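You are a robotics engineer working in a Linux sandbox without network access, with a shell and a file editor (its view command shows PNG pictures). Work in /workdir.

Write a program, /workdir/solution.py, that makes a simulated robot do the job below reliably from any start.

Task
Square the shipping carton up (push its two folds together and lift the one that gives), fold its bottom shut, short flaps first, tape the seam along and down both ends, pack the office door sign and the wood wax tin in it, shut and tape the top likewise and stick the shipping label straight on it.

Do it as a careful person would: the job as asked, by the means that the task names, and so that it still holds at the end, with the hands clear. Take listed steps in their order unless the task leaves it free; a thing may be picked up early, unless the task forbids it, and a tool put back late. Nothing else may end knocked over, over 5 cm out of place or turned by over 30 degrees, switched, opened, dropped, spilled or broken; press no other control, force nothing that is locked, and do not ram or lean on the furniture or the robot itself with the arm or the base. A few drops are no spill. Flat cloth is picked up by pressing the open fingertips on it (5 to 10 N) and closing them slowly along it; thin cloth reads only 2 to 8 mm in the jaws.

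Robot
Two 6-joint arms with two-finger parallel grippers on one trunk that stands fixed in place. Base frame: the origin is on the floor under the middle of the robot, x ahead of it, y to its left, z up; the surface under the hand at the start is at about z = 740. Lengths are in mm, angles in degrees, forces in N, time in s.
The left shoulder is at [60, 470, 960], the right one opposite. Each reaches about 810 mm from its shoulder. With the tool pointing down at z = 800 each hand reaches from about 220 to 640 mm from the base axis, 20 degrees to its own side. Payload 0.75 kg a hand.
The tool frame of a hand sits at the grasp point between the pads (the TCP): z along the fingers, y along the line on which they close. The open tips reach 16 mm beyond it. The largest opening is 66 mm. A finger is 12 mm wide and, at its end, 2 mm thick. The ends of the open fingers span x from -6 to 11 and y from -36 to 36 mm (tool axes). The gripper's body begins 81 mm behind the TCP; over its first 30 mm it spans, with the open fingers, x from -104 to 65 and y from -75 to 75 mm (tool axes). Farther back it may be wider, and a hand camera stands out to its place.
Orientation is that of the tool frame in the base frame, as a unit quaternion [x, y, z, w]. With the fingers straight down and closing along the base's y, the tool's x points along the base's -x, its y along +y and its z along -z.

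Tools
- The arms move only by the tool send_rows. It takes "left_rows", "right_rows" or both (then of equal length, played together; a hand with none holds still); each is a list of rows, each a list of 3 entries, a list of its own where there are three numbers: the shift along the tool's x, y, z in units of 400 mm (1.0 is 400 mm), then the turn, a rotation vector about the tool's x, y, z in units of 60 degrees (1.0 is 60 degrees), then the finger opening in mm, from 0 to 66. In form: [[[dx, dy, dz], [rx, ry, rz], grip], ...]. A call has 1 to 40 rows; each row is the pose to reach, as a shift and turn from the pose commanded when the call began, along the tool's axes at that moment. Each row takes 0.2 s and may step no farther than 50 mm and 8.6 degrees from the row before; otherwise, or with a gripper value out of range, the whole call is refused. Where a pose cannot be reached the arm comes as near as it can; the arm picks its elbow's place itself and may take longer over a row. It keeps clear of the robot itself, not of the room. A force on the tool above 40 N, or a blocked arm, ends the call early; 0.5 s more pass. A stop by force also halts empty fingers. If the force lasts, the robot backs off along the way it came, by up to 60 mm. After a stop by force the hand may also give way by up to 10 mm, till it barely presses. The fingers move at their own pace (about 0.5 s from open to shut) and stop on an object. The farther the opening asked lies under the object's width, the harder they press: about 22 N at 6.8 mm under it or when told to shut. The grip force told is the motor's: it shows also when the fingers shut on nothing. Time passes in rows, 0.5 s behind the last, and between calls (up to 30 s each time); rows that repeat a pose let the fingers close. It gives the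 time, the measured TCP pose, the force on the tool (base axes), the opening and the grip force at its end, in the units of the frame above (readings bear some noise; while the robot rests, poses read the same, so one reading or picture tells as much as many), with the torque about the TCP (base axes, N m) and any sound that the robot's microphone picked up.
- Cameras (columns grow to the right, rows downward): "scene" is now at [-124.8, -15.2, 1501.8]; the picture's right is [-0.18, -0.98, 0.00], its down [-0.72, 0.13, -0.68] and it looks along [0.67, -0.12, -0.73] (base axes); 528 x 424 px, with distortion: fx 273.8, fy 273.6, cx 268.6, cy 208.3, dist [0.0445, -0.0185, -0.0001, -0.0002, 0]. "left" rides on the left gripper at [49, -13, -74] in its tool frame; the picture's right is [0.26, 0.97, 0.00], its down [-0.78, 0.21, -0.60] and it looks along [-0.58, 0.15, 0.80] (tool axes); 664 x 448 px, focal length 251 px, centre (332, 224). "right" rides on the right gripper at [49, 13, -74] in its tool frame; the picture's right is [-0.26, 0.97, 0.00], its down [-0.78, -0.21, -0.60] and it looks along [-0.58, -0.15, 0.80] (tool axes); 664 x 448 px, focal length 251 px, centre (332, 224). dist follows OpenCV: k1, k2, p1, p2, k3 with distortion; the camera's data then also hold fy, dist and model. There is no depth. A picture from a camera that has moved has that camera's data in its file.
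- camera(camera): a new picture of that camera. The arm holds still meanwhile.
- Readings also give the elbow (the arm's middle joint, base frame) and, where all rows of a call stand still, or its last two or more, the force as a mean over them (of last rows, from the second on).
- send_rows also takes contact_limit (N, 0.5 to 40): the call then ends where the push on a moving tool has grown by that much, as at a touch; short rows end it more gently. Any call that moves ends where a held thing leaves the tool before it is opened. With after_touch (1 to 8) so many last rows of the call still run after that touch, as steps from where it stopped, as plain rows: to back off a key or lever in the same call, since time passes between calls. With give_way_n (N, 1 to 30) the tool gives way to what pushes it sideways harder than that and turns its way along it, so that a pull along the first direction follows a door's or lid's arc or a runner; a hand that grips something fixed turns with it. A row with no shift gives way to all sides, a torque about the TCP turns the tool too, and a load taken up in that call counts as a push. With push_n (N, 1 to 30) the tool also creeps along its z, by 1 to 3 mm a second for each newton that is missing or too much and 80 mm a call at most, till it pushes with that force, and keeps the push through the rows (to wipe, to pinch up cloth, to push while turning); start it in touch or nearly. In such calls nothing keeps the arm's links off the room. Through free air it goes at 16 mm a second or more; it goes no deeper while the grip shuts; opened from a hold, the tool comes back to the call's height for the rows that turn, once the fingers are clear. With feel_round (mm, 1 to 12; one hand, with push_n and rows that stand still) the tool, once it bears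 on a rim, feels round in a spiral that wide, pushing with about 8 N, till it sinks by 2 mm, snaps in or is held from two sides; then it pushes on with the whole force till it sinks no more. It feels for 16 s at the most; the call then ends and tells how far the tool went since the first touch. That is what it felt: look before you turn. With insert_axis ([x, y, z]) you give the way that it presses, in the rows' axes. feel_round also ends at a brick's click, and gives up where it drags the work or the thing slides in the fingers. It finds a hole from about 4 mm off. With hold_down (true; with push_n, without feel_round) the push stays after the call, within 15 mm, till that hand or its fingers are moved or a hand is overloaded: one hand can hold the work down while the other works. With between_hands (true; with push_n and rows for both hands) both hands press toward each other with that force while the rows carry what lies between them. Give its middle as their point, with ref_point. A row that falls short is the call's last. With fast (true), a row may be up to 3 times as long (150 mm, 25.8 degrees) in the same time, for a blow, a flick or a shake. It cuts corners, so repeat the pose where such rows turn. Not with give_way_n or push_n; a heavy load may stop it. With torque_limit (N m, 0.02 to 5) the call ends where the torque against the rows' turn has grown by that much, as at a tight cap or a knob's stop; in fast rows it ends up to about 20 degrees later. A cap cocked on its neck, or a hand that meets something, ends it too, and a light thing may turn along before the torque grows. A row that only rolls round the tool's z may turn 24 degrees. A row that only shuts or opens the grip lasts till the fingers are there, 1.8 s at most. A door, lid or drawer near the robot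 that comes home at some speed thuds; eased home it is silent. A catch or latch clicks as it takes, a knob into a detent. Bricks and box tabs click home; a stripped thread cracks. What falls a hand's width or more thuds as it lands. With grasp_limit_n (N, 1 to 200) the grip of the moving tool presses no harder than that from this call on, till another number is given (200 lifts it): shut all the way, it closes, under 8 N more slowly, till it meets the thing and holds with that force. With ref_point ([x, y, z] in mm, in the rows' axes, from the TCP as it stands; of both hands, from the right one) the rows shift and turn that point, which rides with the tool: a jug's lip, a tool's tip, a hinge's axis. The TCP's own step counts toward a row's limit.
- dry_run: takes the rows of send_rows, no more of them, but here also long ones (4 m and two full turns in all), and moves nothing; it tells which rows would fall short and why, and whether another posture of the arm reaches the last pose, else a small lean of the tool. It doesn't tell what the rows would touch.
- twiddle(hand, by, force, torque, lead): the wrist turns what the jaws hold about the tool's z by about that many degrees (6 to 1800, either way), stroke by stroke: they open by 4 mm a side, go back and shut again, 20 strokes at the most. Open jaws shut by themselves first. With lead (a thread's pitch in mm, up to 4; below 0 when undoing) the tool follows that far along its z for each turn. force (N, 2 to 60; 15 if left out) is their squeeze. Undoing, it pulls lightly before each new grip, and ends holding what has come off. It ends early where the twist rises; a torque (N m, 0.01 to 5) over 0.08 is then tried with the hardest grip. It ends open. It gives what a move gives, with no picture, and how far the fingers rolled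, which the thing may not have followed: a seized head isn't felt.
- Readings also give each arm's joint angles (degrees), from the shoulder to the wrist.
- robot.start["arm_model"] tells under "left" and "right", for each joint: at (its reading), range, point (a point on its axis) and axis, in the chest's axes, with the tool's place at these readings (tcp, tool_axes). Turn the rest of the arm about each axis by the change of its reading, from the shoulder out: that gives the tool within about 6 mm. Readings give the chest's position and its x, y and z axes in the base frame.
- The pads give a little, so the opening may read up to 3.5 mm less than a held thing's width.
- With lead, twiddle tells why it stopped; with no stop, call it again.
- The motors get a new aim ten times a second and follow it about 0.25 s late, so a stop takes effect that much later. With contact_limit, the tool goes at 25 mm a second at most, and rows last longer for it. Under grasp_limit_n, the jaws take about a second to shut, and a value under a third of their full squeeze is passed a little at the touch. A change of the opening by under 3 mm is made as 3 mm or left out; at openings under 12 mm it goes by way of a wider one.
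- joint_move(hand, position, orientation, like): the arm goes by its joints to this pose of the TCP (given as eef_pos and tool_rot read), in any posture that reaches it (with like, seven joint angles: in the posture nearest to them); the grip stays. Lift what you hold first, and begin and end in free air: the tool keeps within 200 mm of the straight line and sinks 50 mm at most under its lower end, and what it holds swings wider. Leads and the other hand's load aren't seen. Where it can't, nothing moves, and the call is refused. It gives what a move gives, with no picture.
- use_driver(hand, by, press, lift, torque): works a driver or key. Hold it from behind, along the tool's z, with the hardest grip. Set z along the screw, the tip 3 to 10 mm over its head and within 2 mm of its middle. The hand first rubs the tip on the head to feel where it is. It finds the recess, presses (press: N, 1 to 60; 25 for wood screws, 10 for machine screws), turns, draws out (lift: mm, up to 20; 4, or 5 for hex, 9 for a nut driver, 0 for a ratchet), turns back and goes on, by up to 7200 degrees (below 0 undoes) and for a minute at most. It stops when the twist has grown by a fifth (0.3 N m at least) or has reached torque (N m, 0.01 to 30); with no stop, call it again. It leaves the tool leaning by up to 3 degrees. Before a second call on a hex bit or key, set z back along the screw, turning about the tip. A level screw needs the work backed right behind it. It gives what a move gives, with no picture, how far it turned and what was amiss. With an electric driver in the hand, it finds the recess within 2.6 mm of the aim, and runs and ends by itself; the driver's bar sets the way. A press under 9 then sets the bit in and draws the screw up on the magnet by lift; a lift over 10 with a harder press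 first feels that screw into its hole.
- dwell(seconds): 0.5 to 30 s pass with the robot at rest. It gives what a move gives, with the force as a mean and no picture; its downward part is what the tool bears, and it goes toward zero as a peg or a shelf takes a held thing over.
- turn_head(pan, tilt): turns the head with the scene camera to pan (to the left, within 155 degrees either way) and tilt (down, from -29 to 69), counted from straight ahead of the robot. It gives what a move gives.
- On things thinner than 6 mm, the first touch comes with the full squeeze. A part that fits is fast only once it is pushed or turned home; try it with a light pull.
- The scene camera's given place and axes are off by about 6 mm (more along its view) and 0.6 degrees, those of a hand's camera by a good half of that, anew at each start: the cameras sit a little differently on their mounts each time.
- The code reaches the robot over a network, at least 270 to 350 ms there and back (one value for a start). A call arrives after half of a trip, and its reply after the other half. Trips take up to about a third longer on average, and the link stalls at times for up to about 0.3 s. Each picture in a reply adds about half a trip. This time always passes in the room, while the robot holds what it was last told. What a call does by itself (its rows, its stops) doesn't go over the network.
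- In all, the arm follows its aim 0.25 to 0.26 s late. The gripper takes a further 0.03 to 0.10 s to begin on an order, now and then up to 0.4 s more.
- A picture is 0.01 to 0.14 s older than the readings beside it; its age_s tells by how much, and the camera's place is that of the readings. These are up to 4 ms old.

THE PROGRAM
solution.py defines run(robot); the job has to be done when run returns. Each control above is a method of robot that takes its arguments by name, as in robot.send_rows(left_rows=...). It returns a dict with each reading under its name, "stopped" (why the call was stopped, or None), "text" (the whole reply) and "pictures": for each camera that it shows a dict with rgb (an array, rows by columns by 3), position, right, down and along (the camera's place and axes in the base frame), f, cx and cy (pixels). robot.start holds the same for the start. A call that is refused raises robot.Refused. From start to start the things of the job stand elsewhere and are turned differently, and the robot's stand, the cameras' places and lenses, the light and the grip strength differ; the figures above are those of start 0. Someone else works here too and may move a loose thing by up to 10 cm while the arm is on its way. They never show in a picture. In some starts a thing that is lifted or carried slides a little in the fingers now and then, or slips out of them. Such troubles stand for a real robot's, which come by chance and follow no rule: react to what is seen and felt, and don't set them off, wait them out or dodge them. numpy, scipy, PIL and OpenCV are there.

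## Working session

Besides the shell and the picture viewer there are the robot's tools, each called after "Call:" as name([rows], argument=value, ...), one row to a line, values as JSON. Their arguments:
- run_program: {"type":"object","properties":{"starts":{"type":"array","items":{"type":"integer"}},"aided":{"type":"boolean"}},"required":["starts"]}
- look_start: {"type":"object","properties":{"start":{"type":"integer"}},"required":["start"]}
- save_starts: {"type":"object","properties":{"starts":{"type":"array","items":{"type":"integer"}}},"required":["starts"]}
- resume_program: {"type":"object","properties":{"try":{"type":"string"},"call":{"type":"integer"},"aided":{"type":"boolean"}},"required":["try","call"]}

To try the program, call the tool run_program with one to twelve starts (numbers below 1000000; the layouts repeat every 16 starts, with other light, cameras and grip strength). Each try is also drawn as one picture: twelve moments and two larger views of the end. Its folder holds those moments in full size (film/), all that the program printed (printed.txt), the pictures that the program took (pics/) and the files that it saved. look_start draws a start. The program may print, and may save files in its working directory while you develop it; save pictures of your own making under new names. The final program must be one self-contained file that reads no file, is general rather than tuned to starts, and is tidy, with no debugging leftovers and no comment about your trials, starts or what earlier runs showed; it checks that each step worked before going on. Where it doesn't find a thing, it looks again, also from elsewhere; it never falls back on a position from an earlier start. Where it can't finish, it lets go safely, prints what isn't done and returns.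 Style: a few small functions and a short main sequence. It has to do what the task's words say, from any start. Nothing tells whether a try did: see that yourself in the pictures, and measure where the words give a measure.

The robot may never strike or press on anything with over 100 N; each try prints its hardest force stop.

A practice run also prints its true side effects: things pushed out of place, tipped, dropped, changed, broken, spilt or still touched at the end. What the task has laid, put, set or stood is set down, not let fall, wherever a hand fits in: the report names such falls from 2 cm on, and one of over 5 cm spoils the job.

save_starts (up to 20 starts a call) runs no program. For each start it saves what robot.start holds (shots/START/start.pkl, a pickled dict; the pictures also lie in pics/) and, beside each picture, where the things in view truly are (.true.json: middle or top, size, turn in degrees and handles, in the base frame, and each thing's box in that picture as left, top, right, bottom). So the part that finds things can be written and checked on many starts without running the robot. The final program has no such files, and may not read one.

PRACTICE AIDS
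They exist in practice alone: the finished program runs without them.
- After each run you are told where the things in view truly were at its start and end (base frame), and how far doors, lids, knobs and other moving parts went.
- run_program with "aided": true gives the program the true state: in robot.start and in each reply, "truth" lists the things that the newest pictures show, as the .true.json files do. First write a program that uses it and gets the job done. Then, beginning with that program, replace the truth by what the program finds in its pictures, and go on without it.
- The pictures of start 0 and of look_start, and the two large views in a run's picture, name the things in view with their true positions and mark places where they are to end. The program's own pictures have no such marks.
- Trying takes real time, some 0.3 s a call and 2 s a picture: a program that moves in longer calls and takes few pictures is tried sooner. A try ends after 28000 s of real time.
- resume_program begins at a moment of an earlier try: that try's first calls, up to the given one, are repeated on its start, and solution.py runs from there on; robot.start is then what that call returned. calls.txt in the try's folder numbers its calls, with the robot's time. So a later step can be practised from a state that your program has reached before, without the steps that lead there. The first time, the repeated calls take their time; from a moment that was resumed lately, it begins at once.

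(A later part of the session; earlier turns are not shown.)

View /tmp/m.png

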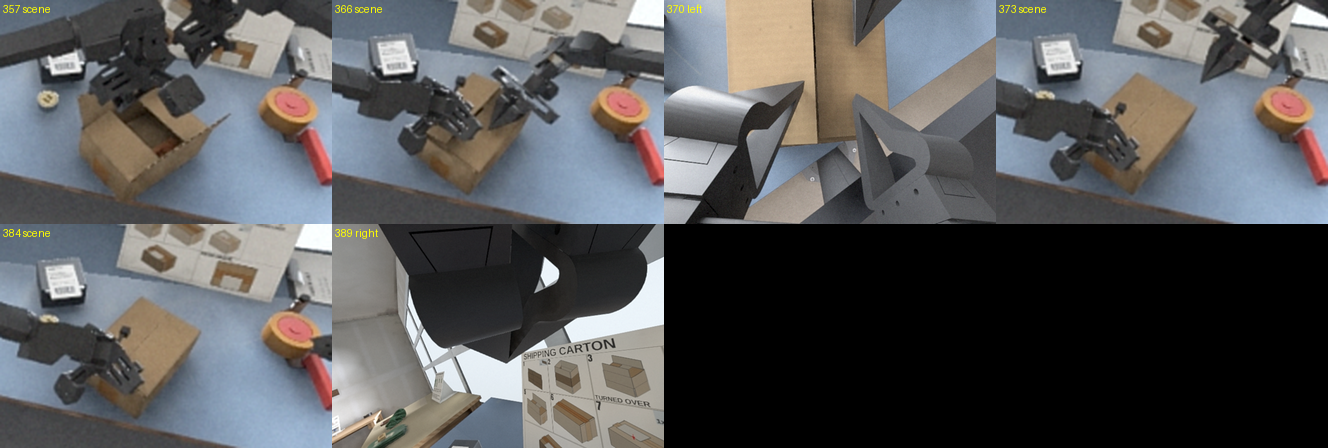

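```bash
cd /workdir; ls; ls dev; wc -l dev/*.py; cat dev/core.py
```

```text
dev
pics
runs
shots
solution.py
start0
cal.py
cal2.py
core.py
dbg.py
e1.py
e2.py
e3.py
e4.py
e5.py
e6.py
e7.py
e8.py
fake.py
fr.py
fr2.py
fr3.py
fr4.py
fr5.py
g1.py
job.py
l.sh
lay.py
lib0.py
lib1.py
log.sh
m1.py
m2.py
m3.py
mk.py
mont.py
motion.py
off.py
ov.py
parts.txt
show.py
t.sh
v.sh
   60 dev/cal.py
   32 dev/cal2.py
  148 dev/core.py
  108 dev/dbg.py
   17 dev/e1.py
   20 dev/e2.py
   20 dev/e3.py
   16 dev/e4.py
   33 dev/e5.py
   20 dev/e6.py
   13 dev/e7.py
   18 dev/e8.py
   11 dev/fake.py
   15 dev/fr.py
   25 dev/fr2.py
   13 dev/fr3.py
   10 dev/fr4.py
   26 dev/fr5.py
   19 dev/g1.py
  407 dev/job.py
   28 dev/lay.py
   38 dev/lib0.py
  135 dev/lib1.py
   18 dev/m1.py
    5 dev/m2.py
   17 dev/m3.py
   11 dev/mk.py
   13 dev/mont.py
  181 dev/motion.py
    3 dev/off.py
   22 dev/ov.py
   23 dev/show.py
 1525 total
import cv2
import numpy as np
from scipy.ndimage import gaussian_filter1d, map_coordinates
from scipy.optimize import least_squares
from scipy.spatial.transform import Rotation

HANDS = ('left', 'right')
X, Y, Z = np.eye(3)
TABLE = 740.0
TIP = 16.0


class Trouble(Exception):
    """A step failed and the job can't go on."""


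# ---------------------------------------------------------------- geometry

def V(*a):
    return np.array(a, float)


def norm(v):
    return float(np.linalg.norm(v))


def unit(v):
    return np.asarray(v, float) / norm(v)


def cos(deg):
    return np.cos(np.radians(deg))


def sin(deg):
    return np.sin(np.radians(deg))


def wrap(deg, period=360):
    return (deg + period / 2) % period - period / 2


def heading(v):
    return float(np.degrees(np.arctan2(v[1], v[0])))


def bearing(deg):
    return V(cos(deg), sin(deg), 0)


def turn_by(vec):
    return cv2.Rodrigues(np.radians(np.asarray(vec, float)))[0]


def turn_of(R):
    return np.degrees(Rotation.from_matrix(R).as_rotvec())


def rot(axis, deg):
    return turn_by(unit(axis) * deg)


def frame(z, y):
    """Tool axes with the fingers along z, closing as nearly along y as can be."""
    z = unit(z)
    y = unit(y - z * (y @ z))
    return np.column_stack([np.cross(y, z), y, z])


DOWN = frame(-Z, Y)


# ---------------------------------------------------------------- arm model

SHOULDER = {'left': V(60, 470, 960), 'right': V(60, -470, 960)}
MIRROR = {'left': -1, 'right': 1}
FLANGE = frame(X, Y)
LOW, HIGH = V(-170, -100, 20, -172, -102, -172), V(170, 68.5, 170, 172, 123, 172)


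def links(hand, q):
    """Elbow, wrist, TCP and tool axes at the joint angles q."""
    s = MIRROR[hand]
    waist = rot(Z, s * q[0])
    elbow = SHOULDER[hand] + waist @ rot(Y, q[1]) @ V(60, 0, 300)
    R = waist @ rot(Y, q[1] + q[2] - 90)
    wrist = elbow + 300 * R[:, 0]
    R = R @ rot(X, s * q[3]) @ rot(Y, q[4]) @ rot(X, s * q[5])
    return elbow, wrist, wrist + 200 * R[:, 0], R @ FLANGE


def forward(hand, q):
    return links(hand, q)[2:]


def inverse(hand, p, R, bend):
    """Joint angles for a tool pose, with the wrist bent down (bend 1) or up (-1); None beyond reach."""
    s, w = MIRROR[hand], p - 200 * R[:, 2] - SHOULDER[hand]
    d, upper, kink = norm(w), np.hypot(60, 300), np.arctan2(60, 300)
    if not 20 < d < upper + 300:
        return None
    q0 = heading(w)
    q1 = np.degrees(np.arctan2(norm(w[:2]), w[2]) - np.arccos((upper ** 2 + d * d - 9e4) / (2 * upper * d)) - kink)
    q2 = 180 - np.degrees(np.arccos((upper ** 2 + 9e4 - d * d) / (600 * upper)) - kink)
    M = (rot(Z, q0) @ rot(Y, q1 + q2 - 90)).T @ R @ FLANGE.T
    a, b, c = np.degrees([np.arctan2(bend * M[1, 0], -bend * M[2, 0]), np.arccos(np.clip(M[0, 0], -1, 1)),
                          np.arctan2(bend * M[0, 1], bend * M[0, 2])])
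    return V(s * q0, q1, q2, s * a, bend * b, s * c)


def ease(hand, poses, bend=1):
    """How far (degrees, or twice as many mm) a path stays from the arm's limits and from a straight wrist."""
    least, last = 99.0, None
    for p, R, *_ in poses:
        q = inverse(hand, p, R, bend)
        spare = (602 - norm(p - 200 * R[:, 2] - SHOULDER[hand])) / 2
        if q is None:
            return min(spare, -1)
        if last is not None and np.abs(q - last).max() > 170:
            return -50
        least, last = min(least, spare, (q - LOW).min(), (HIGH - q).min(), abs(q[4]) - 8), q
    return least


def easiest(hand, paths, enough=15):
    """The ease, path and wrist bend of the first path that is easy enough, else of the easiest."""
    options = []
    for bend in (1, -1):
        for path in paths:
            options.append((ease(hand, path, bend), path, bend))
            if options[-1][0] >= enough:
                return options[-1]
    return max(options, key=lambda option: option[0])


STIFFNESS = V(1.5, 4.5, 3.5, 1.0, 2.5, 0.2)


def loaded(hand, p, R, *loads):
    """The pose to command so that the soft arm stands at (p, R) while it exerts these (force, point) loads."""
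    q = inverse(hand, p, R, 1)
    if q is None:
        return p, R
    torque = np.zeros(6)
    for k, nudge in enumerate(np.eye(6) * .1):
        p2, R2 = forward(hand, q + nudge)
        torque[k] = sum(force @ (p2 + R2 @ R.T @ (point - p) - point) for force, point in loads) / np.radians(100)
    return forward(hand, q + torque / STIFFNESS)
```

```bash
cd /workdir; cat dev/motion.py
```

```text
# ---------------------------------------------------------------- motion

class Arm:
    """One arm. Poses are true ones: the calibrated joint offsets are taken out on the way to the motors."""

    def __init__(self, hand, reading):
        self.hand = hand
        self.offsets = np.zeros(6)
        self.mount = np.zeros(6)
        self.read(reading)
        self.sent = self.raw
        self.aim = self.pose
        self.trim = np.zeros(6)
        self.lost = True
        self.grip = float(np.clip(self.width, 0, 66))

    def read(self, reading):
        get = lambda name: reading[self.hand + '_' + name]
        self.raw = V(*get('eef_pos')), Rotation.from_quat(get('tool_rot')).as_matrix()
        self.q = np.delete(V(*get('joint angles')), 2)
        self.force, self.width, self.bend = V(*get('force')), get('width'), 1 if self.q[4] > 0 else -1

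    def shifted(self, pose, sign):
        q = inverse(self.hand, *pose, self.bend)
        if q is None:
            raise Trouble('the %s hand cannot reach %s' % (self.hand, pose[0].round()))
        return forward(self.hand, q + sign * self.offsets)

    @property
    def pose(self):
        return self.shifted(self.raw, 1)

    def command(self, p, R):
        p, R = self.shifted((p, R), -1)
        return p + self.trim[:3], turn_by(self.trim[3:]) @ R

    def adopt(self, sent):
        """The robot has set the commanded pose by itself."""
        self.sent = sent
        self.aim = self.shifted((sent[0] - self.trim[:3], turn_by(-self.trim[3:]) @ sent[1]), 1)

    def miss(self):
        p, R = self.pose
        return np.r_[self.aim[0] - p, turn_of(self.aim[1] @ R.T)]

    def arc(self, p, R, grip=None):
        """Waypoints of a move that is straight in joint space."""
        q0, q1 = inverse(self.hand, *self.aim, self.bend), inverse(self.hand, p, R, self.bend)
        if q1 is None:
            raise Trouble('the %s hand cannot reach %s' % (self.hand, p.round()))
        n = int(np.abs(q1 - q0).max() / 5) + 1
        return [(*forward(self.hand, q0 + (q1 - q0) * k / n), grip) for k in range(1, n + 1)]


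def between(a, b, t):
    return a[0] + (b[0] - a[0]) * t, a[1] @ turn_by(turn_of(a[1].T @ b[1]) * t)


def row(base, pose, grip):
    return [list(base[1].T @ (pose[0] - base[0]) / 400), list(turn_of(base[1].T @ pose[1]) / 60), float(grip)]


class Bot:
    def __init__(self, robot):
        self.robot = robot
        self.reply = robot.start
        self.arms = {hand: Arm(hand, robot.start) for hand in HANDS}
        self.left, self.right = self.arms.values()

    def call(self, name, **args):
        self.reply = getattr(self.robot, name)(**args)
        if 'left_eef_pos' in self.reply:
            for arm in self.arms.values():
                arm.read(self.reply)
        return self.reply

    def sample(self, paths, step, turn):
        """Cuts waypoints (place[, axes[, opening]]; None keeps one) into rows that the hands play together."""
        now = {h: (*self.arms[h].aim, self.arms[h].grip) for h in paths}
        dense = {h: [] for h in paths}
        for k in range(max(map(len, paths.values()))):
            goal = {}
            for h, path in paths.items():
                given = (*path[min(k, len(path) - 1)], None, None)
                goal[h] = tuple(old if new is None else new for old, new in zip(now[h], given))
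            n = max(max(norm(goal[h][0] - now[h][0]) / step, norm(turn_of(now[h][1].T @ goal[h][1])) / turn)
                    for h in paths)
            n = max(1, int(np.ceil(n)))
            for h in paths:
                dense[h] += [(*between(now[h], goal[h], i / n), goal[h][2]) for i in range(1, n + 1)]
            now = goal
        return dense

    def move(self, step=30, turn=6.5, hold=0, **args):
        """Moves the named hands through their waypoints. True if nothing stopped them."""
        paths = {h: args.pop(h) for h in HANDS if h in args}
        dense = self.sample({h: p if isinstance(p, list) else [p] for h, p in paths.items()}, step, turn)
        dense = {h: d + d[-1:] * hold for h, d in dense.items()}
        while next(iter(dense.values())):
            n = min(40, len(next(iter(dense.values()))))
            for h, d in dense.items():
                wide = [k for k in range(1, n) if norm(turn_of(self.arms[h].aim[1].T @ d[k][1])) > 100]
                n = min([n] + wide)
            if not self.play({h: d[:n] for h, d in dense.items()}, args):
                return False
            dense = {h: d[n:] for h, d in dense.items()}
        return True

    def play(self, dense, options):
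        sent = {h: [self.arms[h].sent] + [self.arms[h].command(p, R) for p, R, _ in d] for h, d in dense.items()}
        rows = {h + '_rows': [row(s[0], pose, w[2]) for pose, w in zip(s[1:], dense[h])] for h, s in sent.items()}
        reply = self.call('send_rows', **rows, **options)
        stopped, short = reply['stopped'] or '', 'out of reach' in reply['text']
        for h, s in sent.items():
            arm = self.arms[h]
            arm.grip = dense[h][-1][2]
            arm.lost = arm.lost or bool(stopped) or short or 'push_n' in options
            if 'as far along' in stopped:
                k = int(stopped.split('row ')[1].split()[0])
                line = s[k][0] - s[k - 1][0]
                arm.adopt(between(s[k - 1], s[k], (arm.raw[0] - s[k - 1][0]) @ line / max(line @ line, 1e-6)))
            elif stopped or short:
                arm.adopt(arm.raw)
            else:
                arm.sent, arm.aim = s[-1], dense[h][-1][:2]
        return not (stopped or short)

    def fly(self, bends=None, **goals):
        """Moves through free air, straight in joint space."""
        for h, goal in goals.items():
            bend = (bends or {}).get(h, 1)
            if bend != self.arms[h].bend:
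                self.swing(h, *goal[:2], bend)
            elif self.arms[h].lost:
                self.resync(h)
            self.arms[h].trim = np.zeros(6)
        paths = {h: self.arms[h].arc(*goal) for h, goal in goals.items()}
        if not self.move(step=40, **paths):
            raise Trouble('an arm was stopped on its way')

    def settle(self, *hands, tolerance=1.5, tries=3):
        """Takes out the sag and lag of the soft joints."""
        for _ in range(tries):
            off = [h for h in hands if norm(self.arms[h].miss() * V(1, 1, 1, 1.5, 1.5, 1.5)) > tolerance]
            if not off:
                return
            for h in off:
                self.arms[h].trim += np.clip(self.arms[h].miss() * V(1, 1, 1, .7, .7, .7), -V(9, 9, 9, 3, 3, 3), V(9, 9, 9, 3, 3, 3))
            self.move(**{h: self.arms[h].aim for h in off})

    def touch(self, hand, goal, force=6):
        """Moves toward the goal till something is felt. True if it was."""
        return not self.move(**{hand: goal}, contact_limit=force)

    def press(self, hand, way, force, rows=6):
        """Bears on what the hand touches with that force, and keeps the push."""
        arm = self.arms[hand]
        p, load = arm.raw[0], arm.force
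        self.move(**{hand: (None,)}, hold=rows, push_n=force, insert_axis=list(arm.sent[1].T @ way))
        crept = (arm.raw[0] - p) @ way - (arm.force - load) @ way / 3.5
        arm.adopt((arm.sent[0] + way * crept, arm.sent[1]))

    def swing(self, hand, p, R, bend):
        """Goes by the joints, which may bend the wrist the other way, and makes the commanded pose a known one."""
        arm = self.arms[hand]
        q = inverse(hand, p, R, bend) - arm.offsets
        arm.aim, arm.sent, arm.trim, arm.lost = (p, R), forward(hand, q), np.zeros(6), False
        self.call('joint_move', hand=hand, position=list(arm.sent[0]), like=list(np.insert(q, 2, 0)),
                  orientation=list(Rotation.from_matrix(arm.sent[1]).as_quat()))

    def resync(self, hand):
        self.swing(hand, *self.arms[hand].pose, self.arms[hand].bend)

    def picture(self, name):
        return self.call('camera', camera=name)['pictures'][name]


def tip_at(p, R, grip=None):
    return p - TIP * R[:, 2], R, grip
```

```bash
cd /workdir; cat dev/job.py
```

```text
# ---------------------------------------------------------------- the carton

PLATE = 185.0
REST = {'left': (V(230, 400, 1010), DOWN), 'right': (V(230, -420, 1010), DOWN)}


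class Pose:
    """A place with level axes: u at the heading yaw, v to its left, z up."""

    def __init__(self, x, y, yaw, z=TABLE):
        self.o, self.yaw = V(x, y, z), float(yaw)
        self.u, self.v = bearing(yaw), bearing(yaw + 90)

    def __call__(self, u, v=0.0, z=0.0):
        return self.o + self.u * u + self.v * v + Z * z

    def at(self, z):
        return Pose(*self.o[:2], self.yaw, z)

    def toward(self, other, t):
        x, y, z = self.o + (other.o - self.o) * t
        return Pose(x, y, self.yaw + (other.yaw - self.yaw) * t, z)

    def local(self, points):
        return (np.asarray(points) - self.o) @ np.column_stack([self.u, self.v, Z])

    def outline(self, u0, u1, v0, v1):
        corners = [self(u0, v0), self(u1, v0), self(u1, v1), self(u0, v1), self(u0, v0)]
        return np.vstack([np.linspace(a, b, int(norm(b - a) / 15) + 2) for a, b in zip(corners, corners[1:])])

    def gap(self, points, u0, u1, v0, v1):
        """Distance of the nearest point from a rectangle; negative inside."""
        u, v = self.local(points).T[:2]
        du, dv = np.maximum(u0 - u, u - u1), np.maximum(v0 - v, v - v1)
        return float((np.hypot(np.maximum(du, 0), np.maximum(dv, 0)) + np.minimum(np.maximum(du, dv), 0)).min())


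def opening_tools(flat):
    return rot(flat.v, -33) @ frame(-Z, -flat.u), rot(flat.v, 33) @ frame(-Z, -flat.u)


def opening_room(flat, things, edge):
    """The least clearance that opening the carton has where it lies."""
    left, right = opening_tools(flat)
    tube = flat.outline(-245, 260, -127, 127)
    reach = min(602 - norm(flat(u, -25, z) - 216 * R[:, 2] - SHOULDER[h])
                for h, u, z, R in (('left', -128, 0, left), ('right', 284, 0, right), ('right', -20, 75, right)))
    return min(flat.gap(things, -250, 260, -127, 127), flat.gap(things, 260, 410, -100, 0), tube[:, 0].min() - PLATE,
               min(flat(-140, -35)[0], flat(290, -35)[0]) - edge - 5, reach)


def opening_place(flat, things, edge):
    places = [Pose(x, y, yaw) for x in range(310, 520, 10) for y in range(-260, 30, 10) for yaw in range(-105, -59, 5)]
    return max(places, key=lambda p: min(opening_room(p, things, edge), 35) - norm(p(75) - flat(75)) / 40
               - abs(p.yaw - flat.yaw) / 8)


def drag(bot, flat, goal):
    """Slides the flat carton under the open fingertips."""
    def tools(hand, lean, roll):
        away = bearing(heading(flat(75) - SHOULDER[hand]))
        R = frame(-Z * cos(lean) + away * sin(lean), np.cross(Z, away) if lean else bearing(roll))
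        return R, rot(Z, goal.yaw - flat.yaw) @ R

    R, end = max((tools('right', *c) for c in ((0, flat.yaw + 180), (15, 0), (30, 0))),
                 key=lambda t: min(12, ease('right', [tip_at(flat(75), t[0]), tip_at(goal(75), t[1])])))
    bot.fly(right=tip_at(flat(75, 0, 55), R, 66))
    bot.touch('right', tip_at(flat(75, 0, -8), R))
    z = bot.right.aim[0][2] + TIP * R[2, 2] - TABLE - 2.5
    bot.move(right=[tip_at(flat(75, 0, z), R), tip_at(goal(75, 0, z), end)], step=15, turn=3, hold=2)
    bot.move(right=(bot.right.pose[0] + Z * 70,))


def square_up(bot, flat):
    """Pushes the folds together, lifts the right one and bends the tube past square, since it springs back."""
    u, left, right = flat.u, bot.left, bot.right
    RL, RR = opening_tools(flat)
    bot.fly(left=tip_at(flat(-128, -25, 90), RL, 0), right=tip_at(flat(284, -25, 90), RR, 14))
    bot.move(left=tip_at(flat(-128, -25, 24), RL), right=tip_at(flat(284, -25, 26), RR))
    bot.settle('left', 'right', tolerance=4, tries=1)
    bot.touch('left', tip_at(flat(-128, -25, -15), RL), 5)
    bot.touch('right', tip_at(flat(284, -25, -15), RR), 5)
    pl, pr = left.aim[0] - Z * 3, right.aim[0] - Z
    bot.move(left=[(pl + u * 15,), (pl + u * 32,)], right=[(pr - u * 20,), (pr - u * 58,)], step=5)
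    hinge = right.pose[0] - u * 150 - Z * 3
    bot.move(right=(right.aim[0] + Z * 28,), step=3)

    def arc(angle, lead, radius=150):
        return hinge + u * (radius * cos(angle) - lead) + Z * radius * sin(angle),

    bot.move(right=[arc(15, 25), arc(20, 20), arc(25, 16)], step=6)
    leaning = rot(flat.v, -12) @ RL
    bot.move(left=tip_at(pl + u * 22 + RL[:, 2] * TIP + Z * 3, leaning), right=[arc(a, 14) for a in (35, 45, 55, 65)], step=8)
    bot.move(right=[arc(75, 8, 149), arc(82, 8, 148), arc(89, 8, 147)], step=6)
    sent = right.sent
    bot.move(right=(None,), hold=6, push_n=12, insert_axis=list(sent[1].T @ -Z))
    p = left.aim[0]
    bot.move(left=[(p - u * 20 + Z * 6,), (p - u * 70 + Z * 60,), (p - u * 200 + Z * 220,)], step=12)
    for a in (120, 150):
        bot.move(right=[arc(k, 8, 147) for k in range(a - 27, a + 1, 3)], step=8)
    for a in (125, 100, 85):
        bot.move(right=[arc(k, 4, 149) for k in range(a + 20, a - 1, -5)], step=8)
    bot.move(right=[arc(80, 0, 165), arc(80, 0, 240)], step=10)
    bot.resync('right')


def clamp(place, roll, lean, gap, squeeze=0):
    """Both hands' poses with the open fingertips at the carton's end walls, rolled about its length."""
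    poses = {}
    for hand in HANDS:
        out, y = place.u * MIRROR[hand], rot(place.u, roll) @ place.v * MIRROR[hand]
        z, tip = -out * cos(lean) - Z * sin(lean), place.o + out * (114 + gap)
        poses[hand] = *loaded(hand, *tip_at(tip, frame(z - y * (y @ z), y))[:2], (-out * squeeze, tip)), 66
    return poses


def together(*stations):
    return {hand: [station[hand] for station in stations] for hand in HANDS}


def swivel(bot, box, yaw):
    """Turns the shut carton on the table between the fingertips."""
    start, goal = box.at(box.o[2] - 40), Pose(*box.o[:2], yaw, box.o[2] - 40)
    bot.fly(**clamp(start.at(start.o[2] + 100), 180, 70, 35))
    bot.move(**clamp(start, 180, 56, 24))
    bot.settle(*HANDS, tolerance=4, tries=2)
    bot.move(**together(*[clamp(start.toward(goal, t), 180, 56, 4) for t in np.linspace(0, 1, 7)]), step=10, turn=3)
    bot.move(**together(clamp(goal, 180, 56, 30), clamp(goal.at(goal.o[2] + 100), 180, 56, 70)), step=15)


def turn_over(bot, box, goal):
    """Takes the carton between both hands and sets it on its taped bottom. The tips only hold square to a wall."""
    start, high, goal = box.at(box.o[2] - 70), goal.at(TABLE + 175), goal.at(TABLE + 70)
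    bot.fly(**clamp(start.at(start.o[2] + 90), -25, 20, 60))
    bot.move(**clamp(start.at(start.o[2] + 8), -25, 7, 20))
    bot.settle(*HANDS, tolerance=3, tries=2)
    bot.move(**together(clamp(start, -25, 7, 0), clamp(start, -25, 7, 0, 11)), step=6, hold=1)
    bot.picture('scene')
    bot.move(**together(clamp(start.at(start.o[2] + 40), -25, 7, 0, 11), clamp(high, -25, 7, 0, 11)), step=15, turn=4)
    bot.picture('scene')
    for a in (-25, 65):
        bot.move(**together(*[clamp(high, a + roll, 7, 0, 11) for roll in range(10, 91, 10)]), turn=5)
        bot.picture('scene')
    bot.move(**clamp(goal.at(goal.o[2] + 25), 155, 7, 0, 11), step=15)
    bot.move(**clamp(goal.at(goal.o[2] - 14), 155, 7, 0, 11), step=4)
    bot.picture('scene')
    bot.move(**together(clamp(goal, 155, 7, 0), clamp(goal.at(goal.o[2] + 8), 155, 7, 25)), step=8)
    bot.move(**clamp(goal.at(goal.o[2] + 180), 155, 30, 70))


def stand_up(bot, tube, shift, goal):
    """Pinches the upper long flap at the near end and lets the carton hang from it, that end up."""
    def path(hand, flip, spin):
        def at(t, up=0, back=0, grip=0):
            pitch = 90 * min(1, t / .65)
            axes = rot(Z, tube.yaw + spin * t) @ rot(X, -pitch)
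            centre = (tube.o + (goal.o - tube.o) * t) * V(1, 1, 0) + Z * (TABLE + np.interp(t, (0, .2, .55, .8, 1), (77, 150, 172, 150, 140)))
            bend = np.interp(t, (0, .1, 1), (8, 15, 15))
            p = centre + axes @ (V(shift, -50, 75) + rot(X, -bend) @ V(0, -66, 0))
            z = axes @ rot(X, -np.interp(t, (0, .2), (25, 15))) @ Y
            return p + Z * up - z * back, frame(z, np.cross(axes[:, 0], z) * flip), grip
        return [at(0, 70, 70, 60), at(0, -4, 50, 60), at(0, -4, 0, 60), at(0, 4)] + [at(t) for t in np.linspace(0, 1, 16)[1:]]

    turn = wrap(goal.yaw - tube.yaw, 180)
    options = [(h, path(h, flip, spin)) for h in HANDS for flip in (1, -1) for spin in (turn, turn - 180, turn + 180)]
    P_(np.round([ease(*o) for o in options]))
    hand, way = max(options, key=lambda o: ease(*o))
    if bot is None:
        return
    arm = bot.arms[hand]
    bot.fly(**{hand: way[0]})
    bot.move(**{hand: way[1]})
    bot.settle(hand, tolerance=3, tries=2)
    bot.move(**{hand: way[2]}, step=12)
    bot.picture(hand)
    bot.move(**{hand: way[3]}, hold=3)
    bot.picture(hand)
    bot.move(**{hand: way[4:9]}, step=20, turn=5)
    bot.picture('scene')
    bot.move(**{hand: way[9:]}, step=20, turn=5)
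    bot.picture('scene'); full()
    p, R = arm.aim
    level = rot(np.cross(R[:, 2], -Z), 12) @ R
    bot.move(**{hand: (p - Z * (14 - arm.miss()[2]) + (level - R)[:, 2] * 66 * -1, level)}, step=4, turn=2)
    bot.move(**{hand: (None, None, 40)}, hold=2)
    bot.move(**{hand: (arm.aim[0] + Z * 60,)})


def true_up(bot, box, angle, goal, over):
    """Pinches both short flaps, bends the carton past square and back, and sets it down at the goal."""
    def at(place, angle, z, grip):
        w = bearing(place.yaw + angle)
        return {h: (place(112 * MIRROR[h], 0, z) - w * 45 * MIRROR[h], frame(-Z, np.cross(w, Z) * flips[h]), grip) for h in HANDS}

    def path(*stations):
        return {h: [at(*s)[h] for s in stations] for h in HANDS}

    z = 100
    options = {}
    for flip in (1, -1):
        flips = dict.fromkeys(HANDS, flip)
        options[flip] = {h: ease(h, p) for h, p in path((box, angle, z + 60, 0), (goal, 90, z, 0), (goal, over, z, 0)).items()}
    P_(options)
    flips = {h: max(options, key=lambda f: options[f][h]) for h in HANDS}
    bot.fly(**at(box, angle, z + 70, 50))
    bot.move(**at(box, angle, z, 50))
    bot.settle(*HANDS, tolerance=4, tries=1)
    bot.move(**at(box, angle, z, 0), hold=3)
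    bot.move(**path((box, angle, z + 10, 0), (goal, 90, z + 10, 0)), step=10, turn=4)
    for a in np.arange(110, over + 1, 10):
        bot.move(**at(goal, a, z + 10, 0), turn=4)
    bot.picture('scene')
    bot.move(**path(*[(goal, a, z + 10, 0) for a in np.linspace(over, 90, 8)], (goal, 90, z, 0)), step=5, turn=4)
    bot.move(**at(goal, 90, z, 40), hold=2)
    bot.move(**at(goal, 90, z + 70, 40))


def leaning(box, hand, lean):
    """Tool axes that lean back along the carton toward the hand's side, closing across it, camera up."""
    return frame(-Z * cos(lean) - box.u * MIRROR[hand] * sin(lean), box.v * MIRROR[hand])


def on_long_flaps(box, angle, side, apart=0, radius=58):
    """Both hands' shut fingertips on the outside (side 1) or inside (-1) of the long flaps, folded in by that angle."""
    v, z = 75 - radius * sin(angle) + 6 * side * cos(angle), radius * cos(angle) + 5 * side * sin(angle)
    return {h: tip_at(box(apart * MIRROR[h], -v * MIRROR[h], z - 4), leaning(box, h, 42), 0) for h in HANDS}


def spread_flaps(bot, box):
    """Bends the long flaps outward, so that a hand fits in between."""
    bot.fly(**on_long_flaps(box, 8, -1, 15, 140))
    bot.move(**on_long_flaps(box, 18, -1, 12, 55))
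    bot.settle(*HANDS, tolerance=4, tries=1)
    for a in (-20, -45, -70):
        bot.move(**together(*[on_long_flaps(box, k, -1, 0, 52) for k in (a + 15, a)]), step=8)
    bot.picture('scene')
    bot.move(**together(on_long_flaps(box, -30, -1, 0, 60), on_long_flaps(box, 0, -1, 15, 80), on_long_flaps(box, 0, -1, 40, 170)), step=15)


def pack(bot, box, thing, side, width):
    """Sets a thing down in the carton, beside its middle line."""
    R = frame(-Z * cos(14) + thing.u * sin(14), thing.v)
    bot.fly(left=(thing(0, 0, 120), R, 66))
    bot.move(left=(thing(0, 0, 55),))
    bot.settle('left')
    bot.move(left=(thing(0, 0, 23),), step=10)
    bot.move(left=(None, None, 0), hold=3)
    bot.move(left=(thing(0, 0, 250),))
    level = frame(-Z * cos(14) + box.u * sin(14), box.v)
    tilted = rot(box.u, 16 * side) @ level
    bot.move(left=(box(3, 0, 125), level))
    bot.move(left=(box(3, 0, 20), level))
    bot.settle('left', tolerance=3, tries=1)
    bot.picture('scene'); bot.picture('left')
    bot.move(left=[(box(3, 14 * side, -15), rot(box.u, 8 * side) @ level), (box(3, 31 * side, -45), tilted)], step=8, turn=3)
    bot.picture('left')
    bot.touch('left', (box(3, 31 * side, -82), tilted), 6)
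    bot.picture('scene'); bot.picture('left'); P_(T('office door sign'), T('wood wax tin'))
    bot.move(left=(None, None, width + 9), hold=2)
    bot.move(left=[(box(3, 24 * side, -35), tilted), (box(3, 0, 20), level), (box(3, 0, 130), level)], step=12, turn=4)
    bot.picture('left'); P_(T('office door sign'), T('wood wax tin'))


def carry(bot, box, goal):
    """Moves the open carton by its short flaps."""
    def at(place, z, grip):
        return {h: (place(109 * MIRROR[h], 0, z), frame(-Z, -place.u * MIRROR[h]), grip) for h in HANDS}

    bot.fly(**at(box, 120, 56))
    bot.move(**at(box, 46, 56))
    bot.settle(*HANDS, tolerance=4, tries=1)
    bot.move(**at(box, 46, 0), hold=3)
    bot.move(**together(*[at(box.toward(goal, t), 62, 0) for t in (0, .33, .67, 1)]), step=12, turn=4)
    bot.move(**at(goal, 43, 0), step=5)
    bot.move(**at(goal, 43, 40), hold=2)
    bot.move(**at(goal, 120, 40))


def fold_short_flaps(bot, box):
    """Bends both short flaps far past level, so that they spring back to about level."""
    def at(u, z):
        return {h: tip_at(box(u * MIRROR[h], 0, z - 8), frame(-Z, -box.u * MIRROR[h]), 0) for h in HANDS}

    arc = [(112 - r * sin(a) + 5 * cos(a), r * cos(a) + 4 * sin(a)) for a, r in ((0, 55), (30, 55), (45, 55), (60, 50), (75, 50))]
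    bot.fly(**at(142, 130))
    bot.move(**at(142, 55))
    bot.settle(*HANDS, tolerance=4, tries=1)
    bot.move(**together(*[at(*p) for p in arc + [(70, -10), (75, -30), (80, -42), (86, -50), (92, -56), (98, -62)]]), step=8)
    bot.picture('scene')
    bot.move(**together(at(80, -30), at(80, 60), at(100, 140)), step=20)


def shut_long_flaps(bot, box):
    """Folds both long flaps down and leaves the left hand pressing on both, astride the seam."""
    bot.fly(**on_long_flaps(box, -22, 1, 10, 150))
    bot.move(**together(on_long_flaps(box, -35, 1, -12, 110), on_long_flaps(box, -48, 1, -12, 72)))
    bot.settle(*HANDS, tolerance=4, tries=1)
    for a0 in (-20,20,60):
        bot.move(**together(*[on_long_flaps(box, a, 1, np.interp(a, (20, 60, 100), (-12, -3, 12))) for a in (a0+20,a0+40)]), step=8)
    bot.move(**{h: tip_at(box(22 * MIRROR[h], -20 * MIRROR[h], -16), leaning(box, h, 42)) for h in HANDS}, step=6)
    bot.picture('scene')
    R = leaning(box, 'left', 38)
    bot.move(left=[tip_at(box(-42, 20, 6), R), tip_at(box(-55, 0, 6), R, 44)], step=6, hold=1)
    bot.settle('left', tolerance=3, tries=2)
    bot.picture('left')
    bot.move(left=loaded('left', *tip_at(box(-55, 0, -3), R)[:2], (-Z * 14, box(-55))), step=6)
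    bot.move(right=tip_at(box(90, -30, 120), leaning(box, 'right', 38)))


ROLLER = V(141.5, -50.5, 0)


class Taper:
    """The tape gun in the right hand."""

    def __init__(self, bot, box):
        self.bot, self.box, self.bias = bot, box, np.zeros(3)
        self.measure()

    def measure(self):
        pitch, x, z = tgrip(self.bot)
        self.axes, self.point = rot(Y, -pitch) @ frame(-Z, -Y), V(x, -17, z)

    def pose(self, u, z, slope, along=0, up=0):
        """The tool's pose with the roller at (u, z) on the seam, pushing with (along, up), the gun rising at that slope."""
        box = self.box
        x, y = box.u * cos(slope) - Z * sin(slope), box.u * sin(slope) + Z * cos(slope)
        G, roller = np.column_stack([x, y, np.cross(x, y)]), box(u, 0, z)
        p = roller + G @ (self.point - ROLLER)
        p, R = loaded('right', p, G @ self.axes, (box.u * along + Z * up, roller), (Z * 5, p + (roller - p) * .42))
        return p + box(*self.bias) - box.o, R

    def roller(self):
        p, R = self.bot.right.pose
        return self.box.local(p + R @ self.axes.T @ (ROLLER - self.point))

    def go(self, *station, fix=(0, .7, 0), step=6, turn=3, hold=0):
        self.bot.move(right=self.pose(*station), step=step, turn=turn, hold=hold)
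        self.bias -= (self.roller() - V(station[0], 0, station[1])) * V(*fix)
        P_('    roller', self.roller(), tgrip(self.bot))
        return self.roller()


def gun_grasp(gun):
    return gun(-43.4, -17, 23), rot(gun.v, -33) @ frame(-Z, -gun.v)


def take_gun(bot, gun):
    p, R = gun_grasp(gun)
    bot.fly(right=(p + Z * 110, R, 56))
    bot.move(right=(p + Z * 35,))
    bot.settle('right')
    bot.move(right=(p,), step=10)
    bot.move(right=(None, None, 0), hold=4)
    bot.move(right=[(p + Z * 60,), (p + Z * 280,)], step=15)


def return_gun(bot, gun):
    p, R = gun_grasp(gun)
    bot.fly(right=(p + Z * 280, R))
    bot.move(right=(p + Z * 90,), step=20)
    bot.move(right=(p + Z * 2,), step=6, hold=1)
    bot.move(right=(None, None, 56), hold=2)
    bot.move(right=(p + Z * 130,))


def hold_aside(bot, box):
    """Moves the left hand off the seam, to hold the carton down by the far flap."""
    R = frame(-Z + bearing(box.yaw - 65), -bearing(box.yaw + 25))
    p = bot.left.pose[0]
    bot.move(left=[(p + Z * 40,), (p + Z * 60 - box.u * 40 + box.v * 100,)], step=20)
    bot.fly(left=tip_at(box(0, 62, 50), R, 0))
    bot.move(left=tip_at(box(0, 54, 14), R))
    bot.settle('left', tolerance=3, tries=1)
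    bot.move(left=loaded('left', *tip_at(box(0, 54, -3), R)[:2], (-Z * 14, box(0, 54))), step=6)


def lay_tape(bot, box, push=7):
    """Rolls the tape up the far end wall, along the seam and down the near end wall."""
    gun = Taper(bot, box)
    bot.fly(right=gun.pose(200, 60, 100))
    bot.picture('right')
    gun.measure()
    gun.go(155, -48, 135, fix=(.5, .8, .8), step=20, turn=6)
    bot.picture('right')
    gun.go(122, -48, 135, -push, fix=(0, .7, .5), hold=1)
    wall = gun.go(122, -4, 130, -push)[0]
    for z in range(14, 60, 8):
        if gun.go(120, z, 118, -push)[0] < wall - 8:
            break
    gun.bias[2] *= .5
    gun.go(104, 12, 100, 0, -push)
    gun.go(40, 12, 80, 0, -push)
    bot.picture('scene'); bot.picture('right')
    hold_aside(bot, box)
    gun.go(-40, 12, 70, 0, -push)
    top = gun.go(-100, 12, 55, 0, -push)[2]
    for u in range(-118, -165, -8):
        if gun.go(u, 12, 42, 0, -push)[2] < top - 9:
            break
    gun.go(-122, -2, 30, push)
    gun.go(-122, -55, 28, push)
    bot.picture('scene'); bot.picture('right')
    bot.move(right=[gun.pose(*s) for s in ((-150, -55, 28), (-175, -45, 40), (-170, 10, 55), (-120, 70, 70))], step=15)
    bot.move(left=(bot.left.pose[0] + Z * 90,))
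```

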